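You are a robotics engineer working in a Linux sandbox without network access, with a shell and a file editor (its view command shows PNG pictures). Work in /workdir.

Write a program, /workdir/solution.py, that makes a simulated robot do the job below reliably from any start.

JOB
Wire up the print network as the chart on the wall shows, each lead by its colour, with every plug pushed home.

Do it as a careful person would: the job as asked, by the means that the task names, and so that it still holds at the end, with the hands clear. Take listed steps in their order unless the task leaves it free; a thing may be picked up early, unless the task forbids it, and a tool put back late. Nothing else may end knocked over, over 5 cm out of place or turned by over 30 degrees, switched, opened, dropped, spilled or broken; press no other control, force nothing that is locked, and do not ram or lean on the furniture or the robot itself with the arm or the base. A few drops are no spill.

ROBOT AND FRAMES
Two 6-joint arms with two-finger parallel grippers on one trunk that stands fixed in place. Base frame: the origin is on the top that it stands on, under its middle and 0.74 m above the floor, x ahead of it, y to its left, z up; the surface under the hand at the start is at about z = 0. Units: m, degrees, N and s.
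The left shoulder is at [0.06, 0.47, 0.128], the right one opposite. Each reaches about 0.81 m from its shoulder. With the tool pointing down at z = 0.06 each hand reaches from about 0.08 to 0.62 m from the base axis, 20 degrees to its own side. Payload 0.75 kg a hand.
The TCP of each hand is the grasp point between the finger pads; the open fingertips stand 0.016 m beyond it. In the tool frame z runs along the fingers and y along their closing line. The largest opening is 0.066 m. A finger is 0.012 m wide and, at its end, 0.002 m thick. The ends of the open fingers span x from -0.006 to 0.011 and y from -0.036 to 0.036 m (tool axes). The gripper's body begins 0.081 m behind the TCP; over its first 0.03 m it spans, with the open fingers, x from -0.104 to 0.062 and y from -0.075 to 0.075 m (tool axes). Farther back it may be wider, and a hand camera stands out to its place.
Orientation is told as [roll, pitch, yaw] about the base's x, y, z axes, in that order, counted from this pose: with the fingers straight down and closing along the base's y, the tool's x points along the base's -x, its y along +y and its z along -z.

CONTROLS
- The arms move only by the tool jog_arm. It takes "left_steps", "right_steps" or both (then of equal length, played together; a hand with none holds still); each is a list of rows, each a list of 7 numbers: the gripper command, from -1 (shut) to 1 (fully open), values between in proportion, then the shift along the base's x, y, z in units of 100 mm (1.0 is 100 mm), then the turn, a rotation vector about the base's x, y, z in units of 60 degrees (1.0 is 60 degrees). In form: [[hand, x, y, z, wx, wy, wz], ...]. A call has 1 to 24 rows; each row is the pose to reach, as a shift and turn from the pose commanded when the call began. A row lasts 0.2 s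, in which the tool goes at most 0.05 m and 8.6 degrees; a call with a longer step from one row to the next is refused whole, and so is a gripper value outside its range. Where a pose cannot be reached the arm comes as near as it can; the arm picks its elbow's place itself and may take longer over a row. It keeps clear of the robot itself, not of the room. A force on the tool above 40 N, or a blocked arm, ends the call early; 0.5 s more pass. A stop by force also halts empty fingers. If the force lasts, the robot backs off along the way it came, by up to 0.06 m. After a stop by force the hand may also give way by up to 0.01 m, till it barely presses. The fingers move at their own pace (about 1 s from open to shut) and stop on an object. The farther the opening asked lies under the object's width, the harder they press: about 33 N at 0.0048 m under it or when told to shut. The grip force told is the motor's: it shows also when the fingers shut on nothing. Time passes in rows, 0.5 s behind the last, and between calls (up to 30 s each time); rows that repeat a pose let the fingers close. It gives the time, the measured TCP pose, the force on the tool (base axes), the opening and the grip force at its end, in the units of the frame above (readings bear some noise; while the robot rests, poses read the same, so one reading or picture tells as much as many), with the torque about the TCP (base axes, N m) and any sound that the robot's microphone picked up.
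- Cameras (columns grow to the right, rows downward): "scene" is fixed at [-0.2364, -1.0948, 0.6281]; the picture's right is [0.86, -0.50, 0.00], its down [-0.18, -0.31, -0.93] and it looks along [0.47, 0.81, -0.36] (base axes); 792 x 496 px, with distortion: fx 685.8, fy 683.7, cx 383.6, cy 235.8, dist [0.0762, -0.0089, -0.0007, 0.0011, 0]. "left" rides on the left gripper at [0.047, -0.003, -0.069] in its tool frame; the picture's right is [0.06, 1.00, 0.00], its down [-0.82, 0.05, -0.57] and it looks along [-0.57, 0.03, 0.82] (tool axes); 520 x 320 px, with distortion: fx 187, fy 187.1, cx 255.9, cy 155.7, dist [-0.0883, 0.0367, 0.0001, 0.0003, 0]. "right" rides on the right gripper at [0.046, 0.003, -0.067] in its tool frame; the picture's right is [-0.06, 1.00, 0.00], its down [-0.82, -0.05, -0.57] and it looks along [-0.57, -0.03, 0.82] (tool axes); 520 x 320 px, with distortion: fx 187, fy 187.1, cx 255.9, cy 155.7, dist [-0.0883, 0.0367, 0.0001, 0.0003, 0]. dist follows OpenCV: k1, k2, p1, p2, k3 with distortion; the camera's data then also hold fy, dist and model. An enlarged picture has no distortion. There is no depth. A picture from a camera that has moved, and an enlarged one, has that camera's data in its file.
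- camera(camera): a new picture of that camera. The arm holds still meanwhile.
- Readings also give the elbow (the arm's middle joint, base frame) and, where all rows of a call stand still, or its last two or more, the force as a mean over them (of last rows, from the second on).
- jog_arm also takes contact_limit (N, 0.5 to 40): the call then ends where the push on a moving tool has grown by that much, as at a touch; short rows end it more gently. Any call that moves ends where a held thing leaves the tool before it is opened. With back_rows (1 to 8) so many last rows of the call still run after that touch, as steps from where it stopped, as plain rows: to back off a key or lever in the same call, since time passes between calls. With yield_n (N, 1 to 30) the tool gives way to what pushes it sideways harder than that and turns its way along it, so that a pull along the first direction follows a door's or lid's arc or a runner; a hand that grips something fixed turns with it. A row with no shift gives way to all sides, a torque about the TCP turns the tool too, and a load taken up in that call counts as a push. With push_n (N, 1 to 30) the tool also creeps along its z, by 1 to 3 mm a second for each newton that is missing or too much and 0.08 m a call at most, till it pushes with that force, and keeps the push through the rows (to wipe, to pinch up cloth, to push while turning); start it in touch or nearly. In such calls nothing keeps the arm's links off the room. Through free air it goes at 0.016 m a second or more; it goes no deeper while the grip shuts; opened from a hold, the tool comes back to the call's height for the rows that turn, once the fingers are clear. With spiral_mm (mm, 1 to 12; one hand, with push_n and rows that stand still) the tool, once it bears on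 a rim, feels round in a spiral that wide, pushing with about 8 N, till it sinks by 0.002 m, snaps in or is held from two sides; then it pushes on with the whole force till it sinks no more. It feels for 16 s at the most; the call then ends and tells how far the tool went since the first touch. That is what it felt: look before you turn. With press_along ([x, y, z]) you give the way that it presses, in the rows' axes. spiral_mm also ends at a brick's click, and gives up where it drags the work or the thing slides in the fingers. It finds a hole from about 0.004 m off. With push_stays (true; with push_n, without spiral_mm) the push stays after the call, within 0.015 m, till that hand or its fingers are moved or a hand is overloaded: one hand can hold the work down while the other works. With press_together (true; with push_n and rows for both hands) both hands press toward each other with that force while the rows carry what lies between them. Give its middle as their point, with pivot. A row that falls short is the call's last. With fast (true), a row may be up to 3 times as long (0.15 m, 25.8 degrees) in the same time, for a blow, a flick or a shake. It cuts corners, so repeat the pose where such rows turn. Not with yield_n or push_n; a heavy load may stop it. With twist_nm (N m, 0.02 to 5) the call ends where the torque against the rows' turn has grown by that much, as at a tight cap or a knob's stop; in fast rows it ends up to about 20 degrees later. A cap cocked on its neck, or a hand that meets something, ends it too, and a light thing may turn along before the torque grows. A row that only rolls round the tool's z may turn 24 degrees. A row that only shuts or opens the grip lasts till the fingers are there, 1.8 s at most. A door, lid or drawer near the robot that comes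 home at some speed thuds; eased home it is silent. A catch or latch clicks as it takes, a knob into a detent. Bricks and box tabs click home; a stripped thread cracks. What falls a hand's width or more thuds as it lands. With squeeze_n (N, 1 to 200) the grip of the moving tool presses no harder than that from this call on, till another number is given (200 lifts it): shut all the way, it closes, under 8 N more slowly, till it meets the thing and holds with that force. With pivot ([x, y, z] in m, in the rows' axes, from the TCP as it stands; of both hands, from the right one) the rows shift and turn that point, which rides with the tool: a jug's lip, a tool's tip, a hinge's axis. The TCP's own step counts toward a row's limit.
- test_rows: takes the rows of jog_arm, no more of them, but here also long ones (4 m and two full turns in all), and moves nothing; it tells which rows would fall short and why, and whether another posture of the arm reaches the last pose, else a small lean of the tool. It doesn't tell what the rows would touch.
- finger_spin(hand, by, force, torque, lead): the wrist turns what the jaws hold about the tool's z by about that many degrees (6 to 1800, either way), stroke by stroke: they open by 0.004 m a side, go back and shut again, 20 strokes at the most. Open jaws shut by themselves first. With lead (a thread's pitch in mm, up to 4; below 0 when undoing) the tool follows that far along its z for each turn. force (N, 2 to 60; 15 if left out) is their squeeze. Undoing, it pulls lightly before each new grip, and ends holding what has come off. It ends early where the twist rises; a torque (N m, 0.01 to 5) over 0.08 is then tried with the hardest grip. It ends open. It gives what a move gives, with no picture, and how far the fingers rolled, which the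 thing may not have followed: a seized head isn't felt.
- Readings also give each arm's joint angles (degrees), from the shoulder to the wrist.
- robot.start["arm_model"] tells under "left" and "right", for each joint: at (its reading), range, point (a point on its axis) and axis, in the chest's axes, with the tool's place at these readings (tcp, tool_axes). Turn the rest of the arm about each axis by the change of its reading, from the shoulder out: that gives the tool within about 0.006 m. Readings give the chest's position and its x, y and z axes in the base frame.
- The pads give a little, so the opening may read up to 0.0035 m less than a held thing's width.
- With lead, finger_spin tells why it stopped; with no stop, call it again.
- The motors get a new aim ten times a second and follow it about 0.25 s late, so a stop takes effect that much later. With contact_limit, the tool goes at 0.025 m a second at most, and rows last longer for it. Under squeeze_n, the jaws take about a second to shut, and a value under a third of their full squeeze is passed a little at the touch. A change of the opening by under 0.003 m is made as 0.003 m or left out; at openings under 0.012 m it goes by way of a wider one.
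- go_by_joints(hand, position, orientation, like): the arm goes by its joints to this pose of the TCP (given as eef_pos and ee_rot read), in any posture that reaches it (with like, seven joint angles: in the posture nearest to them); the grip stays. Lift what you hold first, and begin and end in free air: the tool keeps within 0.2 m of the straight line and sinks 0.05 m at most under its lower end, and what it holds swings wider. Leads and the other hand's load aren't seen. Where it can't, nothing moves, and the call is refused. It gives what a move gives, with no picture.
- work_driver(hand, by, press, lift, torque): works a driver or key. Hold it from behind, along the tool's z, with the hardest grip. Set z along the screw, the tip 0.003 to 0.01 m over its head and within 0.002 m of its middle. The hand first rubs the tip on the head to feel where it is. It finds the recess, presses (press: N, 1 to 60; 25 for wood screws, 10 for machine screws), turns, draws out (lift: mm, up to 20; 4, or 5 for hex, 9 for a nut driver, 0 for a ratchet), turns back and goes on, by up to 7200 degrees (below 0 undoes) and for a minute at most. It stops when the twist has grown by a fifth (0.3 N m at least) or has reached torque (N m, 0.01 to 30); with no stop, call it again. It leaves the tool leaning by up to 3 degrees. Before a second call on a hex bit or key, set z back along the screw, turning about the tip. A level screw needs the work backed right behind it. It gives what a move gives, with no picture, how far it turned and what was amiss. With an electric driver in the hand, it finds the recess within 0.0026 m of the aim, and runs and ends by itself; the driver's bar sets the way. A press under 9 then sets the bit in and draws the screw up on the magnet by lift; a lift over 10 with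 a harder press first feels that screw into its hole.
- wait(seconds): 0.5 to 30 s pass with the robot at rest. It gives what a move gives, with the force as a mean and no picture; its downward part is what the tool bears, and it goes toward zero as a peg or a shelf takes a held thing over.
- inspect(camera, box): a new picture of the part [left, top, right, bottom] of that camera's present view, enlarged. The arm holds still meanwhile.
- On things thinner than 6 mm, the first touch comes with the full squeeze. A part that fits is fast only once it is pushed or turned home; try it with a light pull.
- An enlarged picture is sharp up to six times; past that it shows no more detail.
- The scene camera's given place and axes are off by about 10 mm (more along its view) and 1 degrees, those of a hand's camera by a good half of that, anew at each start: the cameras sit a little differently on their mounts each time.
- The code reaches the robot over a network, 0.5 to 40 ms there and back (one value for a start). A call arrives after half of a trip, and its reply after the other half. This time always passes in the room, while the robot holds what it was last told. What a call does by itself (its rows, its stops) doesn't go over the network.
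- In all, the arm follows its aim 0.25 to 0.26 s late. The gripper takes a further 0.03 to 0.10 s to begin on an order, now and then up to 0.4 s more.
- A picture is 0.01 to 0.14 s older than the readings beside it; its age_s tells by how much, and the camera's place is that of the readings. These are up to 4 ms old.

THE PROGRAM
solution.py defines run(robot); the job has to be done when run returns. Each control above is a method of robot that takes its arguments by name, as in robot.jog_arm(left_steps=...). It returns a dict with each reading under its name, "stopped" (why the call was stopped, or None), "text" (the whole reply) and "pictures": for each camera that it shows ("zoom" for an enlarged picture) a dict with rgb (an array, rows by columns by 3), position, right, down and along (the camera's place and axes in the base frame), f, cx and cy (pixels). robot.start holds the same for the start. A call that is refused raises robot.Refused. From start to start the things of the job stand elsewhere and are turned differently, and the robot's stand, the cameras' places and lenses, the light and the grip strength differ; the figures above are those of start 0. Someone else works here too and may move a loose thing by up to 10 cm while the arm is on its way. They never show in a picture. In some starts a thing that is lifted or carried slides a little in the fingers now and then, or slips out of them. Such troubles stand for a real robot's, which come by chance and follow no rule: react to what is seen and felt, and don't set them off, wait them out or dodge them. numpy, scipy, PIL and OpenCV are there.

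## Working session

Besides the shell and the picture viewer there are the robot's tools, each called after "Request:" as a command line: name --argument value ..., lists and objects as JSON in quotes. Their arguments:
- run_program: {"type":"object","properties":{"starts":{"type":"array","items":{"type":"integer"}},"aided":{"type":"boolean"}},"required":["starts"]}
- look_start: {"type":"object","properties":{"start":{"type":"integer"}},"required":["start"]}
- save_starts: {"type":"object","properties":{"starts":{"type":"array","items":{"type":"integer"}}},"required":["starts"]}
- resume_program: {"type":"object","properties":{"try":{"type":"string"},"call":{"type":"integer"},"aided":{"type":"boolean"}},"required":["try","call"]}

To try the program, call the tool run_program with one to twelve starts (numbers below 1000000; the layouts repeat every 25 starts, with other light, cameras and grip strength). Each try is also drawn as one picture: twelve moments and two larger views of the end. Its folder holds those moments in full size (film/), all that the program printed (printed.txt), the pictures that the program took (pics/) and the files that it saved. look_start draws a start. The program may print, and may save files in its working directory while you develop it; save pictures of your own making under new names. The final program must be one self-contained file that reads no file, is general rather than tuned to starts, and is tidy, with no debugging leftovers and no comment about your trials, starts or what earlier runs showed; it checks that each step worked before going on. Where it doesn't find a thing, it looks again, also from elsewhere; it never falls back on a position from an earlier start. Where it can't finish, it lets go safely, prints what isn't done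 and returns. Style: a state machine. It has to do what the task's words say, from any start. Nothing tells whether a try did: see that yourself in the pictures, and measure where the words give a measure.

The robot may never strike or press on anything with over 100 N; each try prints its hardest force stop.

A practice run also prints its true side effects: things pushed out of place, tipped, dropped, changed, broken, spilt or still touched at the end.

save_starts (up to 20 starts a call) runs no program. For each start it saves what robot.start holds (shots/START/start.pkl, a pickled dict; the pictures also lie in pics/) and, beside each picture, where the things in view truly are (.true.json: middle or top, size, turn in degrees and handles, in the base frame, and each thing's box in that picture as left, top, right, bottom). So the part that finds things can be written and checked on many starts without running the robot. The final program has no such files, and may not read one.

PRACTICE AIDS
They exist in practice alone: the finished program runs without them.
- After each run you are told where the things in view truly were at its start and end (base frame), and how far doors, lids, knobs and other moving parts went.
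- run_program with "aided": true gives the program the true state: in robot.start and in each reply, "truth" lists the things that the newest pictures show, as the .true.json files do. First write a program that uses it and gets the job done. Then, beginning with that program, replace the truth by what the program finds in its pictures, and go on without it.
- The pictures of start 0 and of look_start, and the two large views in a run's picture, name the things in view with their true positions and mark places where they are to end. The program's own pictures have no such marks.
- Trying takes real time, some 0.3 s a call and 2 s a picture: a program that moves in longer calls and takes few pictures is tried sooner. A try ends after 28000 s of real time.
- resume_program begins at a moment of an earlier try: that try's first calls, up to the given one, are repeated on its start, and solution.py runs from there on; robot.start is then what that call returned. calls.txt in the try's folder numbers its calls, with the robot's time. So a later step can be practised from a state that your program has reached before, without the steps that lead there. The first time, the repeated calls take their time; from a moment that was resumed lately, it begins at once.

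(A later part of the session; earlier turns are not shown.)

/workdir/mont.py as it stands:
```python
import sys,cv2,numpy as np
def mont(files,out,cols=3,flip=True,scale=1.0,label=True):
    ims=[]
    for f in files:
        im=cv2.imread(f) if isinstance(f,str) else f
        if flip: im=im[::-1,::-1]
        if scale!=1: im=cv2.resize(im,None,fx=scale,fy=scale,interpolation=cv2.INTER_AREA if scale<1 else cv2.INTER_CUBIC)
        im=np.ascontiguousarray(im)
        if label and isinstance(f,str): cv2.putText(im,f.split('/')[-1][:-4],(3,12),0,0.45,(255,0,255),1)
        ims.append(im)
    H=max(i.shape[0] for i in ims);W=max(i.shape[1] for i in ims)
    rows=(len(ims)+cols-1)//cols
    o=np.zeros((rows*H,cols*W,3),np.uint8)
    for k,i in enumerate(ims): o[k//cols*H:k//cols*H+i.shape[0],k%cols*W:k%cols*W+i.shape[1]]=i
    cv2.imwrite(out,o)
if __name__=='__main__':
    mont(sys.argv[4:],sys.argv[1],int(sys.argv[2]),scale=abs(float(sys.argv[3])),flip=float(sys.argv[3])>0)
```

```bash
cd /workdir && cat src/10_geom.py; sed -n 1,75p src/30_row.py; cat sm.py lg.sh pv.sh lv.py dev.py
```

```text
from collections import Counter
from contextlib import suppress
from dataclasses import dataclass

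import cv2
import numpy as np
from scipy.linalg import block_diag
from scipy.optimize import lsq_linear
from scipy.spatial.transform import Rotation

MM = 0.001
DEG = np.pi / 180


# ---------------------------------------------------------------------------------------------
# Geometry
# ---------------------------------------------------------------------------------------------

def turn(vector):
    return Rotation.from_rotvec(vector).as_matrix()


def frame(axes=np.eye(3), origin=(0, 0, 0)):
    pose = np.eye(4)
    pose[:3, :3], pose[:3, 3] = axes, origin
    return pose


def inverse(pose):
    return frame(pose[:3, :3].T, -pose[:3, :3].T @ pose[:3, 3])


def apply(pose, points):
    return np.asarray(points) @ pose[:3, :3].T + pose[:3, 3]


def moved(pose, step):
    """The pose shifted by step[:3] and turned about its own origin by step[3:], in outer axes."""
    return frame(turn(step[3:]) @ pose[:3, :3], pose[:3, 3] + step[:3])


def shifted(pose, shift):
    return frame(pose[:3, :3], pose[:3, 3] + shift)


def between(start, end):
    """The step for which moved(start, step) is end."""
    rotation = Rotation.from_matrix(end[:3, :3] @ start[:3, :3].T)
    return np.r_[end[:3, 3] - start[:3, 3], rotation.as_rotvec()]


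def unit(vectors):
    return vectors / (np.linalg.norm(vectors, axis=-1, keepdims=True) + 1e-12)


def grid(*axes):
    return np.stack(np.meshgrid(*axes, indexing="ij"), axis=-1).reshape(-1, len(axes))


def ramp(values, zero, one):
    return np.clip((values - zero) / (one - zero), 0, 1)


def tool_axes(roll_pitch_yaw):
    return Rotation.from_euler("xyz", roll_pitch_yaw, degrees=True).as_matrix() * [-1, 1, -1]


def tilted(tilt, yaw=0):
    """Tool axes with the fingers leaning forward from straight down, then turned about the vertical."""
    return tool_axes([0, -tilt, yaw])


def spread(shift, angle):
    """A 6 x 6 covariance from standard deviations in mm and degrees (one value or three each)."""
    return np.diag(np.r_[np.ones(3) * shift * MM, np.ones(3) * angle * DEG] ** 2)


def in_axes(covariance, axes):
    both = np.kron(np.eye(2), axes)
    return both @ covariance @ both.T


class Picture:
    """An undistorted picture of a hand camera, with the camera's pose as the robot reads it."""

    def __init__(self, data):
        self.rgb = np.asarray(data["rgb"], np.float32)
        self.grey = self.rgb.mean(axis=2)
        self.size = np.array(self.grey.shape[::-1])
        self.f = float(data["f"])
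        self.centre = np.array([data["cx"], data["cy"]], float)
        axes = Rotation.from_matrix(np.column_stack([data["right"], data["down"], data["along"]]))
        self.read_pose = frame(axes.as_matrix(), data["position"])

    def project(self, points):
        """Pixels of points given in the camera's frame."""
        return points[..., :2] / np.maximum(points[..., 2:], 1e-4) * self.f + self.centre

    def contains(self, pixels, margin=3):
        return np.all((pixels >= margin) & (pixels <= self.size - 1 - margin), axis=-1)

    def on_plane(self, image, to_camera, origin, along_columns, along_rows, size):
        """The image as it lies on a plane, and a mask of the part of the plane that is in view."""
        axes = to_camera[:3, :3]
        columns = np.column_stack([axes @ along_columns, axes @ along_rows, apply(to_camera, origin)])
        lens = np.array([[self.f, 0, self.centre[0]], [0, self.f, self.centre[1]], [0, 0, 1]])
        flags = cv2.INTER_LINEAR | cv2.WARP_INVERSE_MAP
        flat = cv2.warpPerspective(image, lens @ columns, size, flags=flags,
                                   borderMode=cv2.BORDER_REPLICATE)
        seen = cv2.warpPerspective(np.ones_like(self.grey), lens @ columns, size, flags=flags) > 0.99
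        depth = columns[2] @ np.stack([*np.meshgrid(*map(np.arange, size)), np.ones(size[::-1])], 1)
        return flat, seen & (depth > 0)


def sample(image, pixels):
    pixels = pixels.astype(np.float32)
    return cv2.remap(image, pixels[..., 0], pixels[..., 1], cv2.INTER_LINEAR,
                     borderMode=cv2.BORDER_REPLICATE)


def blurred(image, sigma):
    return cv2.GaussianBlur(image, (0, 0), sigma)


def cover(mask, picture, to_camera, solids):
    """Sets the mask to 1 where the convex solids, each given by its corners, show in the picture."""
    for corners in solids:
        points = apply(to_camera, corners)
        if points[:, 2].min() > 5 * MM:
            hull = cv2.convexHull(picture.project(points).astype(np.float32))
            cv2.fillConvexPoly(mask, np.int32(hull * 4), 1, shift=2)
    return mask


def best_offsets(response, window):
    """For each row of edge responses: the offset of the peak from the middle, and its height."""
    reach = response.shape[1] // 2
    inner = response[:, 1:-1]
    peaks = np.where((inner >= response[:, :-2]) & (inner > response[:, 2:]), inner, 0)
    offsets = np.arange(1 - reach, reach)
    index = np.argmax(peaks * np.exp(-0.5 * (offsets / np.reshape(window, (-1, 1))) ** 2), axis=1)
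    rows = np.arange(len(response))
    low, top, high = (response[rows, index + k] for k in range(3))
    fraction = np.clip(0.5 * (low - high) / np.minimum(low - 2 * top + high, -1e-6), -0.5, 0.5)
    return offsets[index] + fraction, peaks[rows, index]


def edge_step(picture, pose, points, normals, offsets, weights, prior, prior_covariance, scale):
    """One robust update of an object's pose in the camera's frame from matched edge points.

    The points (camera frame) were seen `offsets` pixels along their image normals. Returns the new
    pose, what the edges alone tell about it (information matrix), and each point's final weight.
    """
    depth = points[:, 2:]
    gradient = np.c_[normals, -np.sum(normals * points[:, :2], axis=1) / depth[:, 0]]
    gradient *= picture.f / depth
    jacobian = np.c_[gradient, np.cross(points - pose[:3, 3], gradient)]
    stiffness = np.linalg.inv(prior_covariance)
    pull = stiffness @ between(pose, prior)
    step = np.zeros(6)
    for width in (4 * scale, 2 * scale, scale, scale):
        fit = np.clip(1 - ((offsets - jacobian @ step) / width) ** 2, 0, 1) ** 2
        weighted = jacobian.T * (weights * fit)
        information = weighted @ jacobian
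        step = np.linalg.solve(information + stiffness, weighted @ offsets + pull)
    return moved(pose, step), information, fit * (weights > 0)


# ---------------------------------------------------------------------------------------------
# The row of devices. Its frame: x into the fronts, y to the left, z up from the table.
# ---------------------------------------------------------------------------------------------

@dataclass(frozen=True)
class Device:
    name: str
    middle: float       # mm to the right of the gateway's middle
    width: float
    height: float
    ink: int            # 1 for light lettering, -1 for dark
    vents_show: bool
    title_size: float
    sockets: tuple      # label, kind, mm to the right of the device's middle
    lid: float = 0

    @property
    def top(self):
        return self.height + self.lid


DEVICES = (
    Device("DISK", -337, 46, 120, 1, False, 9.45, (("USB", "usb", 0),)),
    Device("COMPUTER", -234, 120, 84, 1, True, 9.45, (("USB", "usb", -30), ("LAN", "lan", 30))),
    Device("MODEM", -129, 50, 150, -1, True, 0, (("OUT", "lan", 0),)),
    Device("GATEWAY", 0, 168, 84, 1, True, 9.45,
           (("WAN", "lan", -54), ("LAN 1", "lan", 0), ("LAN 2", "lan", 54))),
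    Device("PRINT SERVER", 173, 138, 84, -1, True, 9.45,
           (("LAN", "lan", -46), ("USB", "usb", 0), ("DC IN", "dc", 46))),
    Device("LABEL PRINTER", 317, 110, 125, 1, False, 8.07,
           (("USB", "usb", -26), ("DC IN", "dc", 26)), lid=18),
    Device("POWER", 437, 90, 84, -1, True, 9.45, (("DC A", "dc", -23), ("DC B", "dc", 23))),
)
SOCKET_HEIGHT = 45
SOCKET_MOUTH = {"usb": (13.2, 5.65), "lan": (13.0, 9.05), "dc": (6.55, 6.55)}
SOCKET_RIM = 0.72


@dataclass(frozen=True)
class Socket:
    name: str
    kind: str
    y: float

    @property
    def pose(self):
        return frame(origin=(0, self.y, SOCKET_HEIGHT * MM))


SOCKETS = tuple(Socket(f"{device.name} {label}", kind, -(device.middle + offset) * MM)
                for device in DEVICES for label, kind, offset in device.sockets)


def rectangle(x, y, width, height):
    return np.array([[-1, -1], [1, -1], [1, 1], [-1, 1]]) * [width / 2, height / 2] + [x, y]


def circle(x, y, diameter, corners=16):
    angles = np.arange(corners) * 2 * np.pi / corners
    return np.c_[np.cos(angles), np.sin(angles)] * diameter / 2 + [x, y]


def lettering(text, middle, baseline, size):
    """The text's letters, each a list of outlines: the outer one first, then its holes."""
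    letters, pen = [], 0
    for index, letter in enumerate(text):
        advance, outlines = GLYPHS[letter]
        if outlines:
            letters.append([np.array([corner.split(",") for corner in outline.split()], float)
                            + [pen, 0] for outline in outlines.split("|")])
        pen += advance + KERNING.get(text[index:index + 2], 0)
    return [[(outline - [pen / 2, 0]) * size / 100 + [middle, baseline] for outline in letter]
            for letter in letters]
# sm.py RUNPREFIX [v]: one line for each plug (v) or only the troubles
import sys,re,glob
v=len(sys.argv)>2
for d in sorted(glob.glob(f'/workdir/runs/{sys.argv[1]}*')):
    try: L=open(d+'/log.txt').read().split('\n')
    except: continue
    print('###',d.split('/')[-1],[l for l in L if l.startswith('END')])
    cur=None; st=''; out=[]; bad=False; chk=[]
    def flush():
        global cur,bad
        if cur and (v or bad): print(cur)
        cur=None; bad=False
    tip=None
    for l in L:
        m=re.match(r'  (\w+) #(\d+)',l)
        if l.startswith('=='):
            flush(); cur=re.sub(r'\s+',' ',l[3:]); cur=re.sub(r'\[ ?(\S+) (\S+) (\S+) \S+ \S+ (\S+?) ?\]',lambda m:'(%.0f,%.0f,%.0f;%.0f)'%tuple(map(float,m.groups())),cur); bad='INDIRECT' in l; continue
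        if m:
            if st=='align' and tip and cur: cur+=' at(%s,%s,%s)'%tuple(tip[:3])
            if st=='push' and cur: cur+=' push%d->(%s,%s,%s)'%(n-1,*tip[:3]); bad|=n>7
            st=m[1]; n=0
            if st=='approach' and cur: cur='#'+m[2]+' '+cur
            if st in('withdraw','put_down') and cur: cur+=' '+st.upper()+'#'+m[2]; bad=True
            if st in ('check','search','finish'): flush()
            if 'RUNUP' in l: cur+=' RU'+l.split()[-1]
            if st=='search': print('  SEARCH #'+m[2])
            continue
        t=re.search(r'tip \[([^\]]*)\]',l)
        if t:
            tip=t[1].split(); n+=1
            if st=='enter' and n==1: cur+=' E:%s(%s,%s,%s)'%('snap' if 'snap' in l else 'sank' if 'sank' in l else 'none',*tip[:3])
        if 'held [' in l and st=='examine' and cur:
            h=re.search(r'held \[([^\]]*)\] (\S+)',l); x=h[1].split(); cur+=' h(%s,%s,%s|%s)'%(x[0],x[2],x[4],h[2])
        if 'INSOCKET' in l and st=='check': x=l.split(); chk.append('' if abs(float(x[-3])-.5)<1.6 and float(x[-1])>.55 and abs(float(x[-5]))<7 else ' '.join(x[1:-6])+':'+x[-5]+'°/'+x[-3]+'/'+x[-1])
        if 'SETBACK' in l:
            if cur: cur+=' !!'+re.sub(r' [A-Z][A-Z 12]+ (Setback|Unreachable)',':',l[13:150]).split(' -> ')[0]; bad=True
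            else: print(l[:200])
        elif re.search('leant|blocked|limit|thud|Error|left the|heard: (?!snap)',l):
            s=' <<'+re.sub(r'.*gap \S+','',l)[:90]+'>>'
            if cur: cur+=s; bad=True
            else: print(l[:200])
    flush(); print('  check',len(chk),' '.join(c for c in chk if c))
#!/bin/bash
# lg.sh run from to : the log between two calls
awk -v a=$2 -v b=$3 '/^  [a-z_]+ #/{n=substr($2,2)+0} n>=a&&n<=b' runs/$1/log.txt | grep -v '^  loose' | sed -E 's/ +/ /g; s/stopped in row [0-9]+ \((left|right) hand\)://; s/pic ([0-9]+) marks ([0-9]+).*/pic \1 m\2/' | cut -c1-${4:-170}
#!/bin/bash
# pv.sh run cols scale from to [from to ...]
r=$1; c=$2; k=$3; shift 3; e=""
while [ $# -gt 1 ]; do e="$e$(python3 pi.py $r $1 $2)+"; shift 2; done
python3 lv.py $r $c $k "i in $e()" $1
# lv.py run cols scale expr : pictures with fits drawn
from dev import *
from mont import mont
L,_=pickle.load(open(f'runs/{sys.argv[1]}/pics.pkl','rb')); ims=[]; k=float(sys.argv[3])
for i,p in enumerate(L):
    if eval(sys.argv[4]):
        V=type('V',(),dict(picture=Picture(p),to_camera=inverse(p['cam']))); im=canvas(V,k)
        if len(sys.argv)<6:
            for c,kind,pose in p['fits']: draw(im,V,kind,pose,k)
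        im=np.ascontiguousarray(im[::-1,::-1]); cv2.putText(im,f"{i} {p['tag']}",(3,14),0,0.5,(255,0,255),1); ims.append(im)
mont(ims,'v/a.png',int(sys.argv[2]),flip=False)
# development helpers on top of core
import sys,pickle,time,os
sys.path.insert(0,'/workdir')
from core import *
np.set_printoptions(precision=2,suppress=True,linewidth=170)
U=np.r_[[1e3]*3,[1/DEG]*3]
FR=Fronts()
LOG=[]
def snap(arm,box,tag='',**kw):
    r=arm.robot.inspect(camera=arm.hand,box=[float(b) for b in box]); d=dict(r['pictures']['zoom'])
    d.update(hand=arm.hand,tag=tag,truth=r.get('truth'),cam=arm.camera,tool=arm.tool,gap=arm.gap,q=arm.joints,lean=arm.lean,tic=arm.calibration.tool_in_camera,row=arm.calibration.row(),**kw)
    LOG.append(d); return Picture(d)
def observe(arm,P,hidden=None,wide=False):
    c=arm.calibration; cam,S,_=c.predict(arm.joints,arm.lean); sd=np.sqrt(np.diag(S))
    start=cam; reaches=(1.6,1,.6,.4,.4)
    if hidden is None: hidden=finger_mask(P,arm.gap,c.tool_in_camera)
    if wide:
        start=FR.search(P,cam,np.arange(-0.11,0.09,0.01),[0],np.array([-4,0,4])*DEG,(120,25))[0]; reaches=(4,3,2.5,2,1.6,1,.6,.4,.4)
    elif sd[:3].max()>1.5*MM:
        start=FR.search(P,cam,np.arange(-1,2)*sd[0],[0],[0],(15,15))[0]; reaches=(3,2,1.6,1,.6,.4,.4)
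    seen,I,m=FR.fit(P,start,cam,S,hidden,reaches)
    d=between(cam,seen); chi=d@np.linalg.solve(S,d)
    print('  obs',arm.hand[0],len(m),d*U,'chi %.1f'%chi,'sd',sd*U)
    if len(m)>60 and chi<120: c.correct(arm.joints,arm.lean,seen,I)
    LOG[-1].update(prior=cam,S=S,start=start,seen=seen,n=len(m),cam=arm.camera,tool=arm.tool)
def setup(arm):
    s=arm.side; c=arm.calibration; B=inverse(c.row())
    arm.move(B@frame(tilted(-10),[0.30,0.22*s,0.17]),opening=0.03,rest=1)
    t,share=fit_fingers(snap(arm,[130,60,390,220],'finger'),arm.gap,c.tool_in_camera); print('fingers',share,between(c.tool_in_camera,t)*U)
    c.tool_in_camera=t; c.camera_in_tool=inverse(t)
    arm.move(B@frame(tilted(25),[0.33,0.15*s,0.17]),opening=FULL_GAP,rest=1)
    observe(arm,snap(arm,[130,40,390,200],'far'),wide=True); print(c.state[:3]*[1e3,1e3,1/DEG])
    for y,d,tl,yw in (((0.0,0.2,(25,35,15),(15,30,0)),(0.23,0.17,(15,25),(-15,0)),(0.02,0.16,(35,25,45),(0,15,30))) if s>0 else ((-0.17,0.2,(25,35,15),(15,30,0)),(-0.43,0.17,(15,25),(-15,0)),(-0.17,0.16,(35,25,45),(0,15,30)))):
        v=arm.viewpoint(np.array([0,y,0.05]),d,3,tl,yw)
        if v is None: print('no view',y); continue
        arm.travel(v); observe(arm,snap(arm,[130,60,390,220],'cal'))
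    print(c.state[:3]*[1e3,1e3,1/DEG],c.state[3:9]/DEG,c.state[9:15]/DEG)
def show(arm,t=''):
    r=arm.reply; h=arm.hand; T=arm.tool
    print(t,'t=%.1f'%r['t'],T[:3,3]*1e3,'F',r[h+'_force'],'gap',r[h+'_finger_gap'],r[h+'_grasp_force'],r['stopped'] or '',[l for l in r['text'].split('\n') if not l.startswith(('left_','right_','chest','t:','left joints','right joints'))])
def save(**kw): pickle.dump((LOG,kw),open('pics.pkl','wb'))
def settle(arm,G,n=4,tol=0.4*MM,**kw):
    for i in range(n):
        arm.move(G,**kw); e=between(arm.tool,G); print('   err',e*U)
        if np.linalg.norm(e[:3])<tol and np.linalg.norm(e[3:])<0.4*DEG: break
def revive(robot,hand,cal,lean,opening):
    a=Arm.__new__(Arm); a.robot,a.hand=robot,hand; a.side=1 if hand=='left' else -1
    a.kinematics=cal.kinematics; a.calibration=cal; a.take_in(robot.start); a.aim=a.joints+lean*FRICTION; a.opening=opening; a.home_joints=a.joints
    return a
def raw(a,rows,**kw):
    g=2*a.opening/FULL_GAP-1
    a.take_in(a.robot.jog_arm(**{a.hand+'_steps':[[g,*map(float,np.array(r)/U/([.1]*3+[60*DEG]*3))] for r in rows]},**kw))
def truth(a,name):
    for t in a.reply.get('truth') or []:
        if name in t['name']: print('   ',t['name'],t['centre'],t.get('yaw'),t.get('tilt'))
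KP=np.array([68,230,260,50,90,10.])
def sounds(a): return [l for l in a.reply['text'].split('\n') if not l.startswith(('left_','right_','chest','t:','left joints','right joints'))]
KIND=dict(red='dc',orange='dc',yellow='lan',green='lan',blue='lan',black='usb',grey='usb')
def view_of(p):
    P=Picture(p); return View(P,p['cam'],finger_mask(P,p['gap'],p['tic']))
def canvas(V,k=2): return cv2.resize(np.uint8(V.picture.rgb[:,:,::-1]),None,fx=k,fy=k,interpolation=cv2.INTER_CUBIC)
def draw(im,V,kind,pose,k=2,col=(255,0,255),nose=True):
    sh=SHAPES[kind]
    for parts,cov in (((sh.body,BOOT),(CORD,)),((sh.nose,),(sh.body,)))[:1+nose]:
        pts,_=silhouette(V.picture,V.to_camera@pose,parts,cov,1.2*MM)
        for u in V.picture.project(pts): cv2.circle(im,np.int32((u*k+k/2-.5)*16),10,col,-1,cv2.LINE_AA,4)
def eul(T): return Rotation.from_matrix(T[:3,:3]).as_euler('xyz',degrees=True)
```

```bash
cd /workdir && python3 sm.py 037 | cut -c1-330; ./lg.sh 037_start19 340 470 150 | head -90; cat pi.py
```

```text
### 037_start15 ['END 658.0 399 seated 14 checked 14']
  SEARCH #184
  check 14 
### 037_start16 ['END 660.0 418 seated 14 checked 14']
#82 blue COMPUTER LAN left 30 (-117,201,7;-8) 0.95 !!approach: the plug is not where it was !!release None Unreachable no straight way
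  SEARCH #86
#90 blue COMPUTER LAN left 40 (-163,310,7;50) 0.98 !!grasp: something is in the hand's way
  check 14 
### 037_start17 ['END 669.9 417 seated 14 checked 14']
  SEARCH #60
#270 blue GATEWAY LAN 1 left 30 (-62,154,7;10) 0.99 h(3.3,-11.2,-4.|0.90) at(-1.2,0.5,1.) E:sank(4.,-1.7,-3.) push2->(5.,-0.8,3.2) WITHDRAW#293 h(0.8,-14.8,31.2|1.00) !!examine: the plug has slid too far in the fingers PUT_DOWN#297
  SEARCH #303
  check 14 
### 037_start18 ['END 627.1 419 seated 14 checked 14']
#155 blue GATEWAY LAN 1 left 30 (-112,172,7;20) 0.98 h(3.4,-9.4,-4.|0.84) at(-2.3,1.,1.1) E:none(-0.4,-2.7,-0.3) WITHDRAW#175 h(2.8,-9.8,-4.6|0.88) at(-2.4,0.7,1.7) E:sank(6.4,-0.,0.2) push4->(11.6,0.,0.8)
#385 blue COMPUTER LAN left 30 (-18,205,46;1) 0.97 push12->(15.6,-0.5,2.2)
  check 20 COMPUTER USB:1°/0.2/0.52 COMPUTER LAN:1°/2.2/0.97
### 037_start19 ['END 863.6 591 seated 13 checked 13']
  SEARCH #36
#259 red PRINT SERVER DC IN right 30 (-183,-127,8;-0) 0.95 !!approach: the plug is not where it was
#363 yellow MODEM OUT left 30 (-36,72,7;-14) 0.93 !!grasp: something is in the hand's way
  SEARCH #372
#374 yellow MODEM OUT left 30 INDIRECT (-31,63,7;-16) 0.94 << heard: pop stopped in row 3 (left hand): the force on the tool passed its limit at 64 N (>> !!grasp: stopped in row 3 (left hand): the force on the tool passed its limit at 64 N (the readings are from after the sto
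#414 yellow MODEM OUT left 40 INDIRECT (-33,64,9;-17) 1.00 RU24 !!grasp: something is in the hand's way
#422 yellow MODEM OUT left 25 INDIRECT (-33,58,8;-16) 1.00 RU12 !!grasp: something is in the hand's way
#430 yellow MODEM OUT left 30 INDIRECT (-33,58,9;-16) 1.00 RU12 << heard: pop>> !!grasp: something is in the hand's way
#453 yellow GATEWAY WAN left 40 (-26,49,45;11) 0.65 !!grasp: the fingers don't hold the plug
#464 yellow GATEWAY WAN left 25 (-26,49,45;11) 0.65 !!grasp: the fingers don't hold the plug
  SEARCH #475
#477 yellow GATEWAY WAN left 30 (-26,49,45;11) 0.65 !!grasp: the fingers don't hold the plug
#487 yellow GATEWAY WAN left 30 (-26,49,45;11) 0.65 !!grasp: the fingers don't hold the plug
#497 yellow GATEWAY WAN left 40 (-26,49,45;11) 0.65 !!grasp: the fingers don't hold the plug
#507 yellow GATEWAY WAN left 25 (-26,49,45;11) 0.65 !!grasp: the fingers don't hold the plug
#517 yellow GATEWAY WAN left 30 (-26,49,45;11) 0.65 !!grasp: the fingers don't hold the plug
#528 yellow MODEM OUT left 30 (-30,68,7;-12) 0.85 RU36 !!grasp: something is in the hand's way
#538 yellow MODEM OUT left 40 (-29,66,7;-12) 0.94 RU24 h(-3.4,-10.4,1.1|1.00) !!examine: the plug has slid too far in the fingers PUT_DOWN#550
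  check 45 GATEWAY WAN:18°/3.2/0.51 GATEWAY WAN:17°/2.9/0.53 GATEWAY LAN 1:-0°/1.1/0.54 GATEWAY WAN:10°/10.5/0.65 GATEWAY WAN:11°/10.6/0.65
### 037_start20 ['END 666.7 406 seated 14 checked 14']
  SEARCH #37
#248 orange LABEL PRINTER DC IN right 35 (-14,-379,7;-19) 0.95 !!approach: the plug is not where it was
  SEARCH #301
#303 grey PRINT SERVER USB right 30 (-90,-133,5;41) 0.84 h(2.8,-13.9,-0.|1.00) at(-1.5,-0.6,1.) E:none(2.9,0.9,2.4) WITHDRAW#323 h(2.5,-14.,5.1|0.96) at(-1.3,-0.3,1.1) E:sank(3.1,0.5,0.1) push2->(7.2,-0.2,0.2)
  check 14 
### 037_start21 ['END 619.5 401 seated 14 checked 14']
#269 grey LABEL PRINTER USB right 30 (-95,-251,6;-37) 0.59 RU24 h(16.1,-13.3,1.5|0.62) !!examine: the plug has slid too far in the fingers PUT_DOWN#280
#331 blue GATEWAY LAN 1 left 25 (-117,100,7;-46) 0.99 RU24 !!grasp: the fingers don't hold the plug
  check 14 
### 037_start22 ['END 673.6 453 seated 14 checked 14']
#36 orange POWER DC B right 30 (-89,-439,7;-9) 0.96 h(2.9,-11.8,0.2|0.90) at(-1.9,0.2,1.4) E:sank(5.9,0.1,-1.2) push8->(16.6,0.3,1.2)
  SEARCH #252
#346 blue GATEWAY LAN 1 left 30 (-45,149,7;-1) 0.98 !!grasp: something is in the hand's way
#355 blue GATEWAY LAN 1 left 30 (-42,147,7;-4) 0.98 h(13.1,-9.8,-6.9|0.78) !!examine: the plug has slid too far in the fingers PUT_DOWN#367
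#404 yellow MODEM OUT left 30 (-25,125,45;8) 1.00 push12->(12.4,-0.6,4.4) WITHDRAW#423 << heard: pop>> h(3.1,-13.1,-0.5|1.00) at(-2.6,0.7,2.) E:sank(7.8,-0.2,1.5) push1->(12.3,-0.2,1.8)
  check 23 MODEM OUT:8°/8.4/1.00 MODEM OUT:8°/9.3/1.00
### 037_start23 ['END 602.2 392 seated 14 checked 14']
#324 blue GATEWAY LAN 1 left 30 (-67,148,7;6) 0.98 h(4.,-10.7,-7.1|0.86) at(-1.,1.8,1.1) E:sank(5.,-1.4,4.2) push8->(13.2,-0.7,4.2)
  check 14 LABEL PRINTER DC IN:-1°/-1.8/0.90
### 037_start24 ['END 633.7 391 seated 14 checked 14']
#319 green PRINT SERVER LAN right 30 (-45,-73,7;39) 1.00 !!approach: the plug is not where it was
  check 14 
 grasp #342 t=528.5
 #343 err [-8.4 4.7 14. ] F [-4.2 5.3 2.7] gap 25.7 
 #344 err [-1.1 -0.5 -0.9] F [-5.4 5.2 2.8] gap 25.7 
 #345 err [-0.4 -0.9 -0.7] F [-5.8 5.8 1.8] gap 13.7 
 lift #345 t=532.2
 pic 75 m398
 covered 0.00
 examine #347 t=534.4
 pic 76 m157
 held [ 3.6 -0.3 -9.9 0.2 0. -0.9] 0.80 was 0.82 [ 4. -10.5 0.3] gap 13.7 32.8
 align #349 t=536.7
 #350 tip [-40.1 -1.2 12.8 -0.2 0.4 0. ] F [ 6.3 -12.7 -1.8] gap 13.7 
 #351 tip [-15.5 1.5 4.6 0.4 -0. -0. ] F [-6.1 10.7 0.6] gap 13.7 
 pic 77 m684
 held [ 2.7 -0.2 -9.9 -0.2 0.6 -0.6] 0.81 was 0.72 [ 3.6 -9.9 0. ] gap 13.7 33.3
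 #353 tip [-10.4 -0.7 2.8 0. -0.1 -0. ] F [-6.3 9.3 1.1] gap 13.7 
 #354 tip [-4.2 0.6 3.1 -0.2 0.1 0. ] F [-6.5 9.7 -0.2] gap 13.7 
 #355 tip [-1.9 -0. 2.1 -0.5 -0. -0.2] F [-4.8 9.3 0.2] gap 13.7 
 #356 tip [-2. 2.3 0.8 0.1 0. 0.1] F [-5.7 10. 0.8] gap 13.7 
 #357 tip [-2.8 2. 1.1 0.5 0.2 0.2] F [-6.5 11.2 -1.6] gap 13.7 
 #358 tip [-2.2 -0.6 1.2 0. 0.1 -0.2] F [-5.9 8.3 0.5] gap 13.7 
 #359 tip [-1. 0.2 1.7 -0.1 -0. 0.2] F [-5.3 7. 0.3] gap 13.7 
 enter #359 t=546.0
 #360 tip [11.1 -1.4 1. 0.2 0.4 -0.7] F [ 3.1 -5.8 1.2] gap 14.0 the left went: [0.0102, -0.0001, -0.0004] heard: snap  it sank and bears again, or is
 push #360 t=562.3
 #361 tip [11.1 -1.4 1. 0.2 0.3 -0.6] F [ 2.7 -6. 1.5] gap 13.7 
 release #361 t=563.1
 choose #363 t=565.8
== yellow MODEM OUT left 30 [-35.6 72.1 7. 0.3 -0.2 -14.2] 0.93
 approach #363 t=565.8
 pic 78 m0
 grasp #366 t=568.5
 #367 err [-12.7 2.1 15.1] F [-7.7 6.4 4.6] gap 25.7 
 #368 err [-8.1 -7.4 3.6] F [-17.9 13.3 13.9] gap 25.4 
 !! SETBACK grasp MODEM OUT Setback something is in the hand's way -> release
 release #368 t=571.3
 pic 79 m874
 choose #372 t=576.0
 search #372 t=576.0
 pic 80 m721
 choose #374 t=578.0
== yellow MODEM OUT left 30 INDIRECT [-30.7 63.2 7.4 1. -1. -16.2] 0.94
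 approach #374 t=578.0
 pic 81 m392
 grasp #377 t=581.6
 #378 err [-14.2 -0.3 18.8] F [-12.3 9.9 9.8] gap 25.4 
 #379 tool [-51.6 61.2 29.7] F [-10.3 8.6 13.4] gap 24.6 heard: pop  the force on the tool passed its limit at 64 N (the readings are from after the s
 !! SETBACK grasp MODEM OUT Setback  the force on the tool passed its limit at 64 N (the readings are from after the stop); the commanded pose is now 
 release #379 t=584.4
 pic 82 m835
 choose #383 t=589.1
 check #383 t=589.1
 pic 83 m673
 INSOCKET DISK USB yaw -0 out 0.3 score 0.61
 INSOCKET COMPUTER USB yaw 1 out 1.6 score 0.71
 INSOCKET COMPUTER LAN yaw 0 out 0.9 score 0.90
 choose #385 t=592.1
 check #385 t=592.1
 pic 84 m854
 INSOCKET GATEWAY WAN yaw 18 out 3.2 score 0.51
 INSOCKET GATEWAY LAN 1 yaw -0 out 0.8 score 0.57
 INSOCKET GATEWAY LAN 2 yaw -0 out 0.7 score 0.99
 pic 85 m882
 INSOCKET GATEWAY WAN yaw 17 out 2.9 score 0.53
 INSOCKET GATEWAY LAN 1 yaw -0 out 1.1 score 0.54
 INSOCKET GATEWAY LAN 2 yaw 0 out 1.0 score 1.00
 choose #389 t=596.6
 check #389 t=596.6
 pic 86 m848
 INSOCKET PRINT SERVER LAN yaw 0 out -0.4 score 0.98
 INSOCKET PRINT SERVER USB yaw 6 out 1.4 score 1.00
 INSOCKET PRINT SERVER DC IN yaw -1 out 0.3 score 1.00
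 choose #392 t=603.3
 check #392 t=603.3
 pic 87 m758
 INSOCKET LABEL PRINTER USB yaw 1 out 0.5 score 0.97
 INSOCKET LABEL PRINTER DC IN yaw 0 out 0.2 score 0.89
 INSOCKET POWER DC A yaw -1 out 1.6 score 0.99
 choose #394 t=605.5
 check #394 t=605.5
 pic 88 m504
 INSOCKET POWER DC B yaw 0 out 0.1 score 0.99
 choose #396 t=607.4
== yellow GATEWAY WAN left 30 [-18.1 48.4 45.2 -3.7 0.6 17.2] 0.53
 approach #396 t=607.4
 pic 89 m861
 INSOCKET GATEWAY WAN yaw 16 out 13.1 score 0.89
 pic 90 m832
 INSOCKET GATEWAY WAN yaw 15 out 14.1 score 0.93
 grasp #402 t=614.9
# pi.py run from to : picture numbers by state between two calls
import sys,re
st='';c=0;o=[]
for l in open(f'/workdir/runs/{sys.argv[1]}/log.txt'):
    m=re.match(r'  (\w+) #(\d+)',l)
    if m: st,c=m[1],int(m[2])
    m=re.match(r'    pic (\d+)',l)
    if m and int(sys.argv[2])<=c<=int(sys.argv[3]): o.append(int(m[1]))
print(tuple(o)+(-1,))
```

```bash
cd /workdir && python3 lv.py 037_start19 3 0.65 'i in (72,73,74,78,79,80,81,82,84)' nofits; python3 -c "
from PIL import Image; print(Image.open('/workdir/v/a.png').size)"
```

```text
(1014, 627)
```

View /workdir/v/a.png

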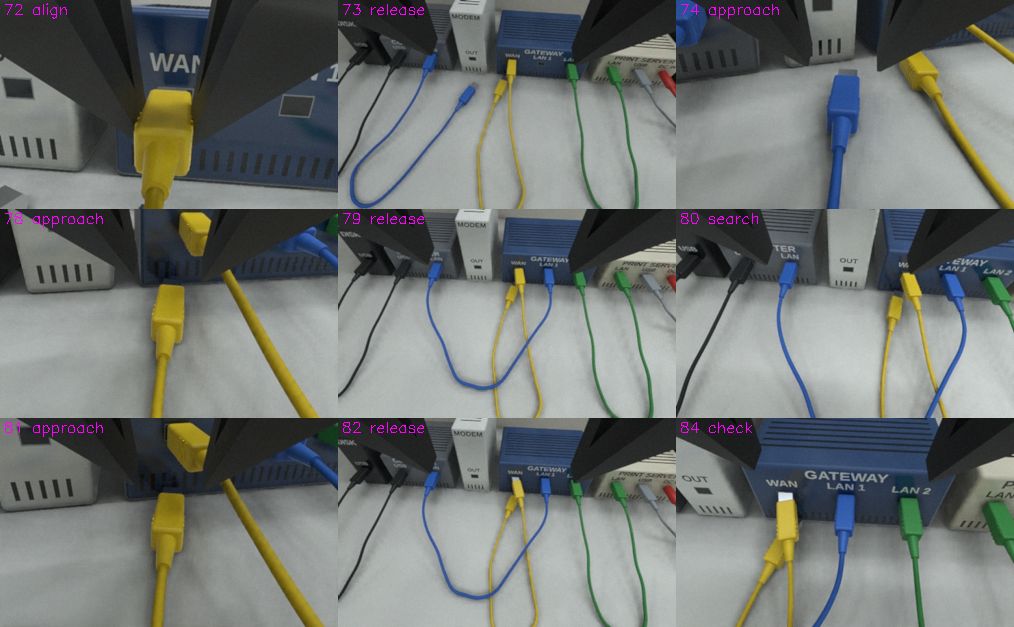

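```bash
cd /workdir && ls runs/037_start19 runs/037_start19/film | head -40; python3 pi.py 037_start19 440 530; cat t2.py t4.py | head -60
```

```text
runs/037_start19:
calls.txt
ck
film
film.png
log.txt
moves.pkl
pics
pics.pkl
printed.txt
solution.py

runs/037_start19/film:
00_0s.png
01_38s.png
02_68s.png
03_106s.png
04_152s.png
05_199s.png
06_283s.png
07_357s.png
08_498s.png
09_692s.png
10_768s.png
11_864s.png
(98, 99, 100, 101, 102, 103, 104, 105, 106, 107, 108, 109, 110, 111, 112, 113, 114, 115, 116, 117, 118, 119, -1)
from dev import *
run,names=sys.argv[1],sys.argv[2:]
L,_=pickle.load(open(f'runs/{run}/pics.pkl','rb'))
W=dict(zip(SOCKETS,'black black blue yellow yellow blue green green grey red grey orange red orange'.split()))
J=type('J',(),dict(wiring=W))()
for n in names:
  s=[s for s in SOCKETS if s.name==n][0]; o=[]
  for i,p in enumerate(L):
    if SOCKETS.index(s) in p['seated']:
        P=Picture(p); V=View(P,p['cam'],finger_mask(P,p['gap'],p['tic']))
        if V.shows(apply(home(s),grid([-30,0,15],[-6,6],[0])*MM)).all():
            g=Job.find_in_socket(J,V,s); o.append('%d%s:%.1f/%.0f°(%.1f)'%(i,p['tag'][:3],-apply(g.pose,[BODY/2,0,0])[0]*1e3,heading(g.pose)/DEG,g.score))
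  print(n,*o)
from dev import *
import glob,re
rows=[]
for d in sorted(glob.glob('runs/03[247]_*')):
    L,_=pickle.load(open(d+'/pics.pkl','rb')); T=open(d+'/log.txt').read().split('\n==')[1:]
    for t in T:
        m=re.search(r'pic (\d+) [^\n]*\n(?:    INSOCKET[^\n]*\n)?  grasp #(\d+)',t)
        if not m: continue
        tilt=int(re.search(r'(left|right) (-?\d+)',t)[2]); p=L[int(m[1])]; k=p['task']
        if k['plug'][2,3]>0.03: continue
        g=grasp_for(k['plug'],k['kind'],tilt)
        dist=min([finger_distance(g,OPENING,apply(home(SOCKETS[i]),SPINE-[15*MM,0,0])) for i in p['seated']],default=1)*1e3
        body=min([finger_distance(g,OPENING,apply(home(SOCKETS[i]),SPINE)) for i in p['seated']],default=1)*1e3
        P=Picture(p); V=View(P,p['cam'],finger_mask(P,p['gap'],p['tic']))
        near=[f[2] for f in p['fits'] if np.linalg.norm(f[2][:3,3]-k['plug'][:3,3])<0.012]; pose=min(near,key=lambda f:np.linalg.norm(between(f,k['plug'])/[1,1,1,9,9,9])) if near else k['plug']
        cov=V.covered(k['colour'],pose)
        sb=re.search(r'SETBACK (\w+) .*?Setback ([^\n]*)->',t); c=re.search(r'covered (\S+)',t)
        rows.append((dist,body,cov,d[5:],m[2],k['colour'],tilt,(k['plug'][:2,3]*1e3).round(),c and c[1],sb and sb[1]+':'+sb[2][:30],'POP' if 'heard: pop' in t else ''))
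print(len(rows))
for r in sorted(rows,key=lambda r:r[0]):
    if r[0]<12: print('%.1f %.1f cov %.2f'%r[:3],*r[3:])
print()
for r in sorted(rows,key=lambda r:-r[2]):
    if r[0]>=12 and (r[2]>0.12 or r[9] or r[8] and float(r[8])>0.15): print('%.0f %.0f cov %.2f'%r[:3],*r[3:])
```

```bash
cd /workdir && python3 lv.py 037_start19 3 0.9 'i in (89,91,100,101,103,119)' nofits
```

```text
(no output)
```

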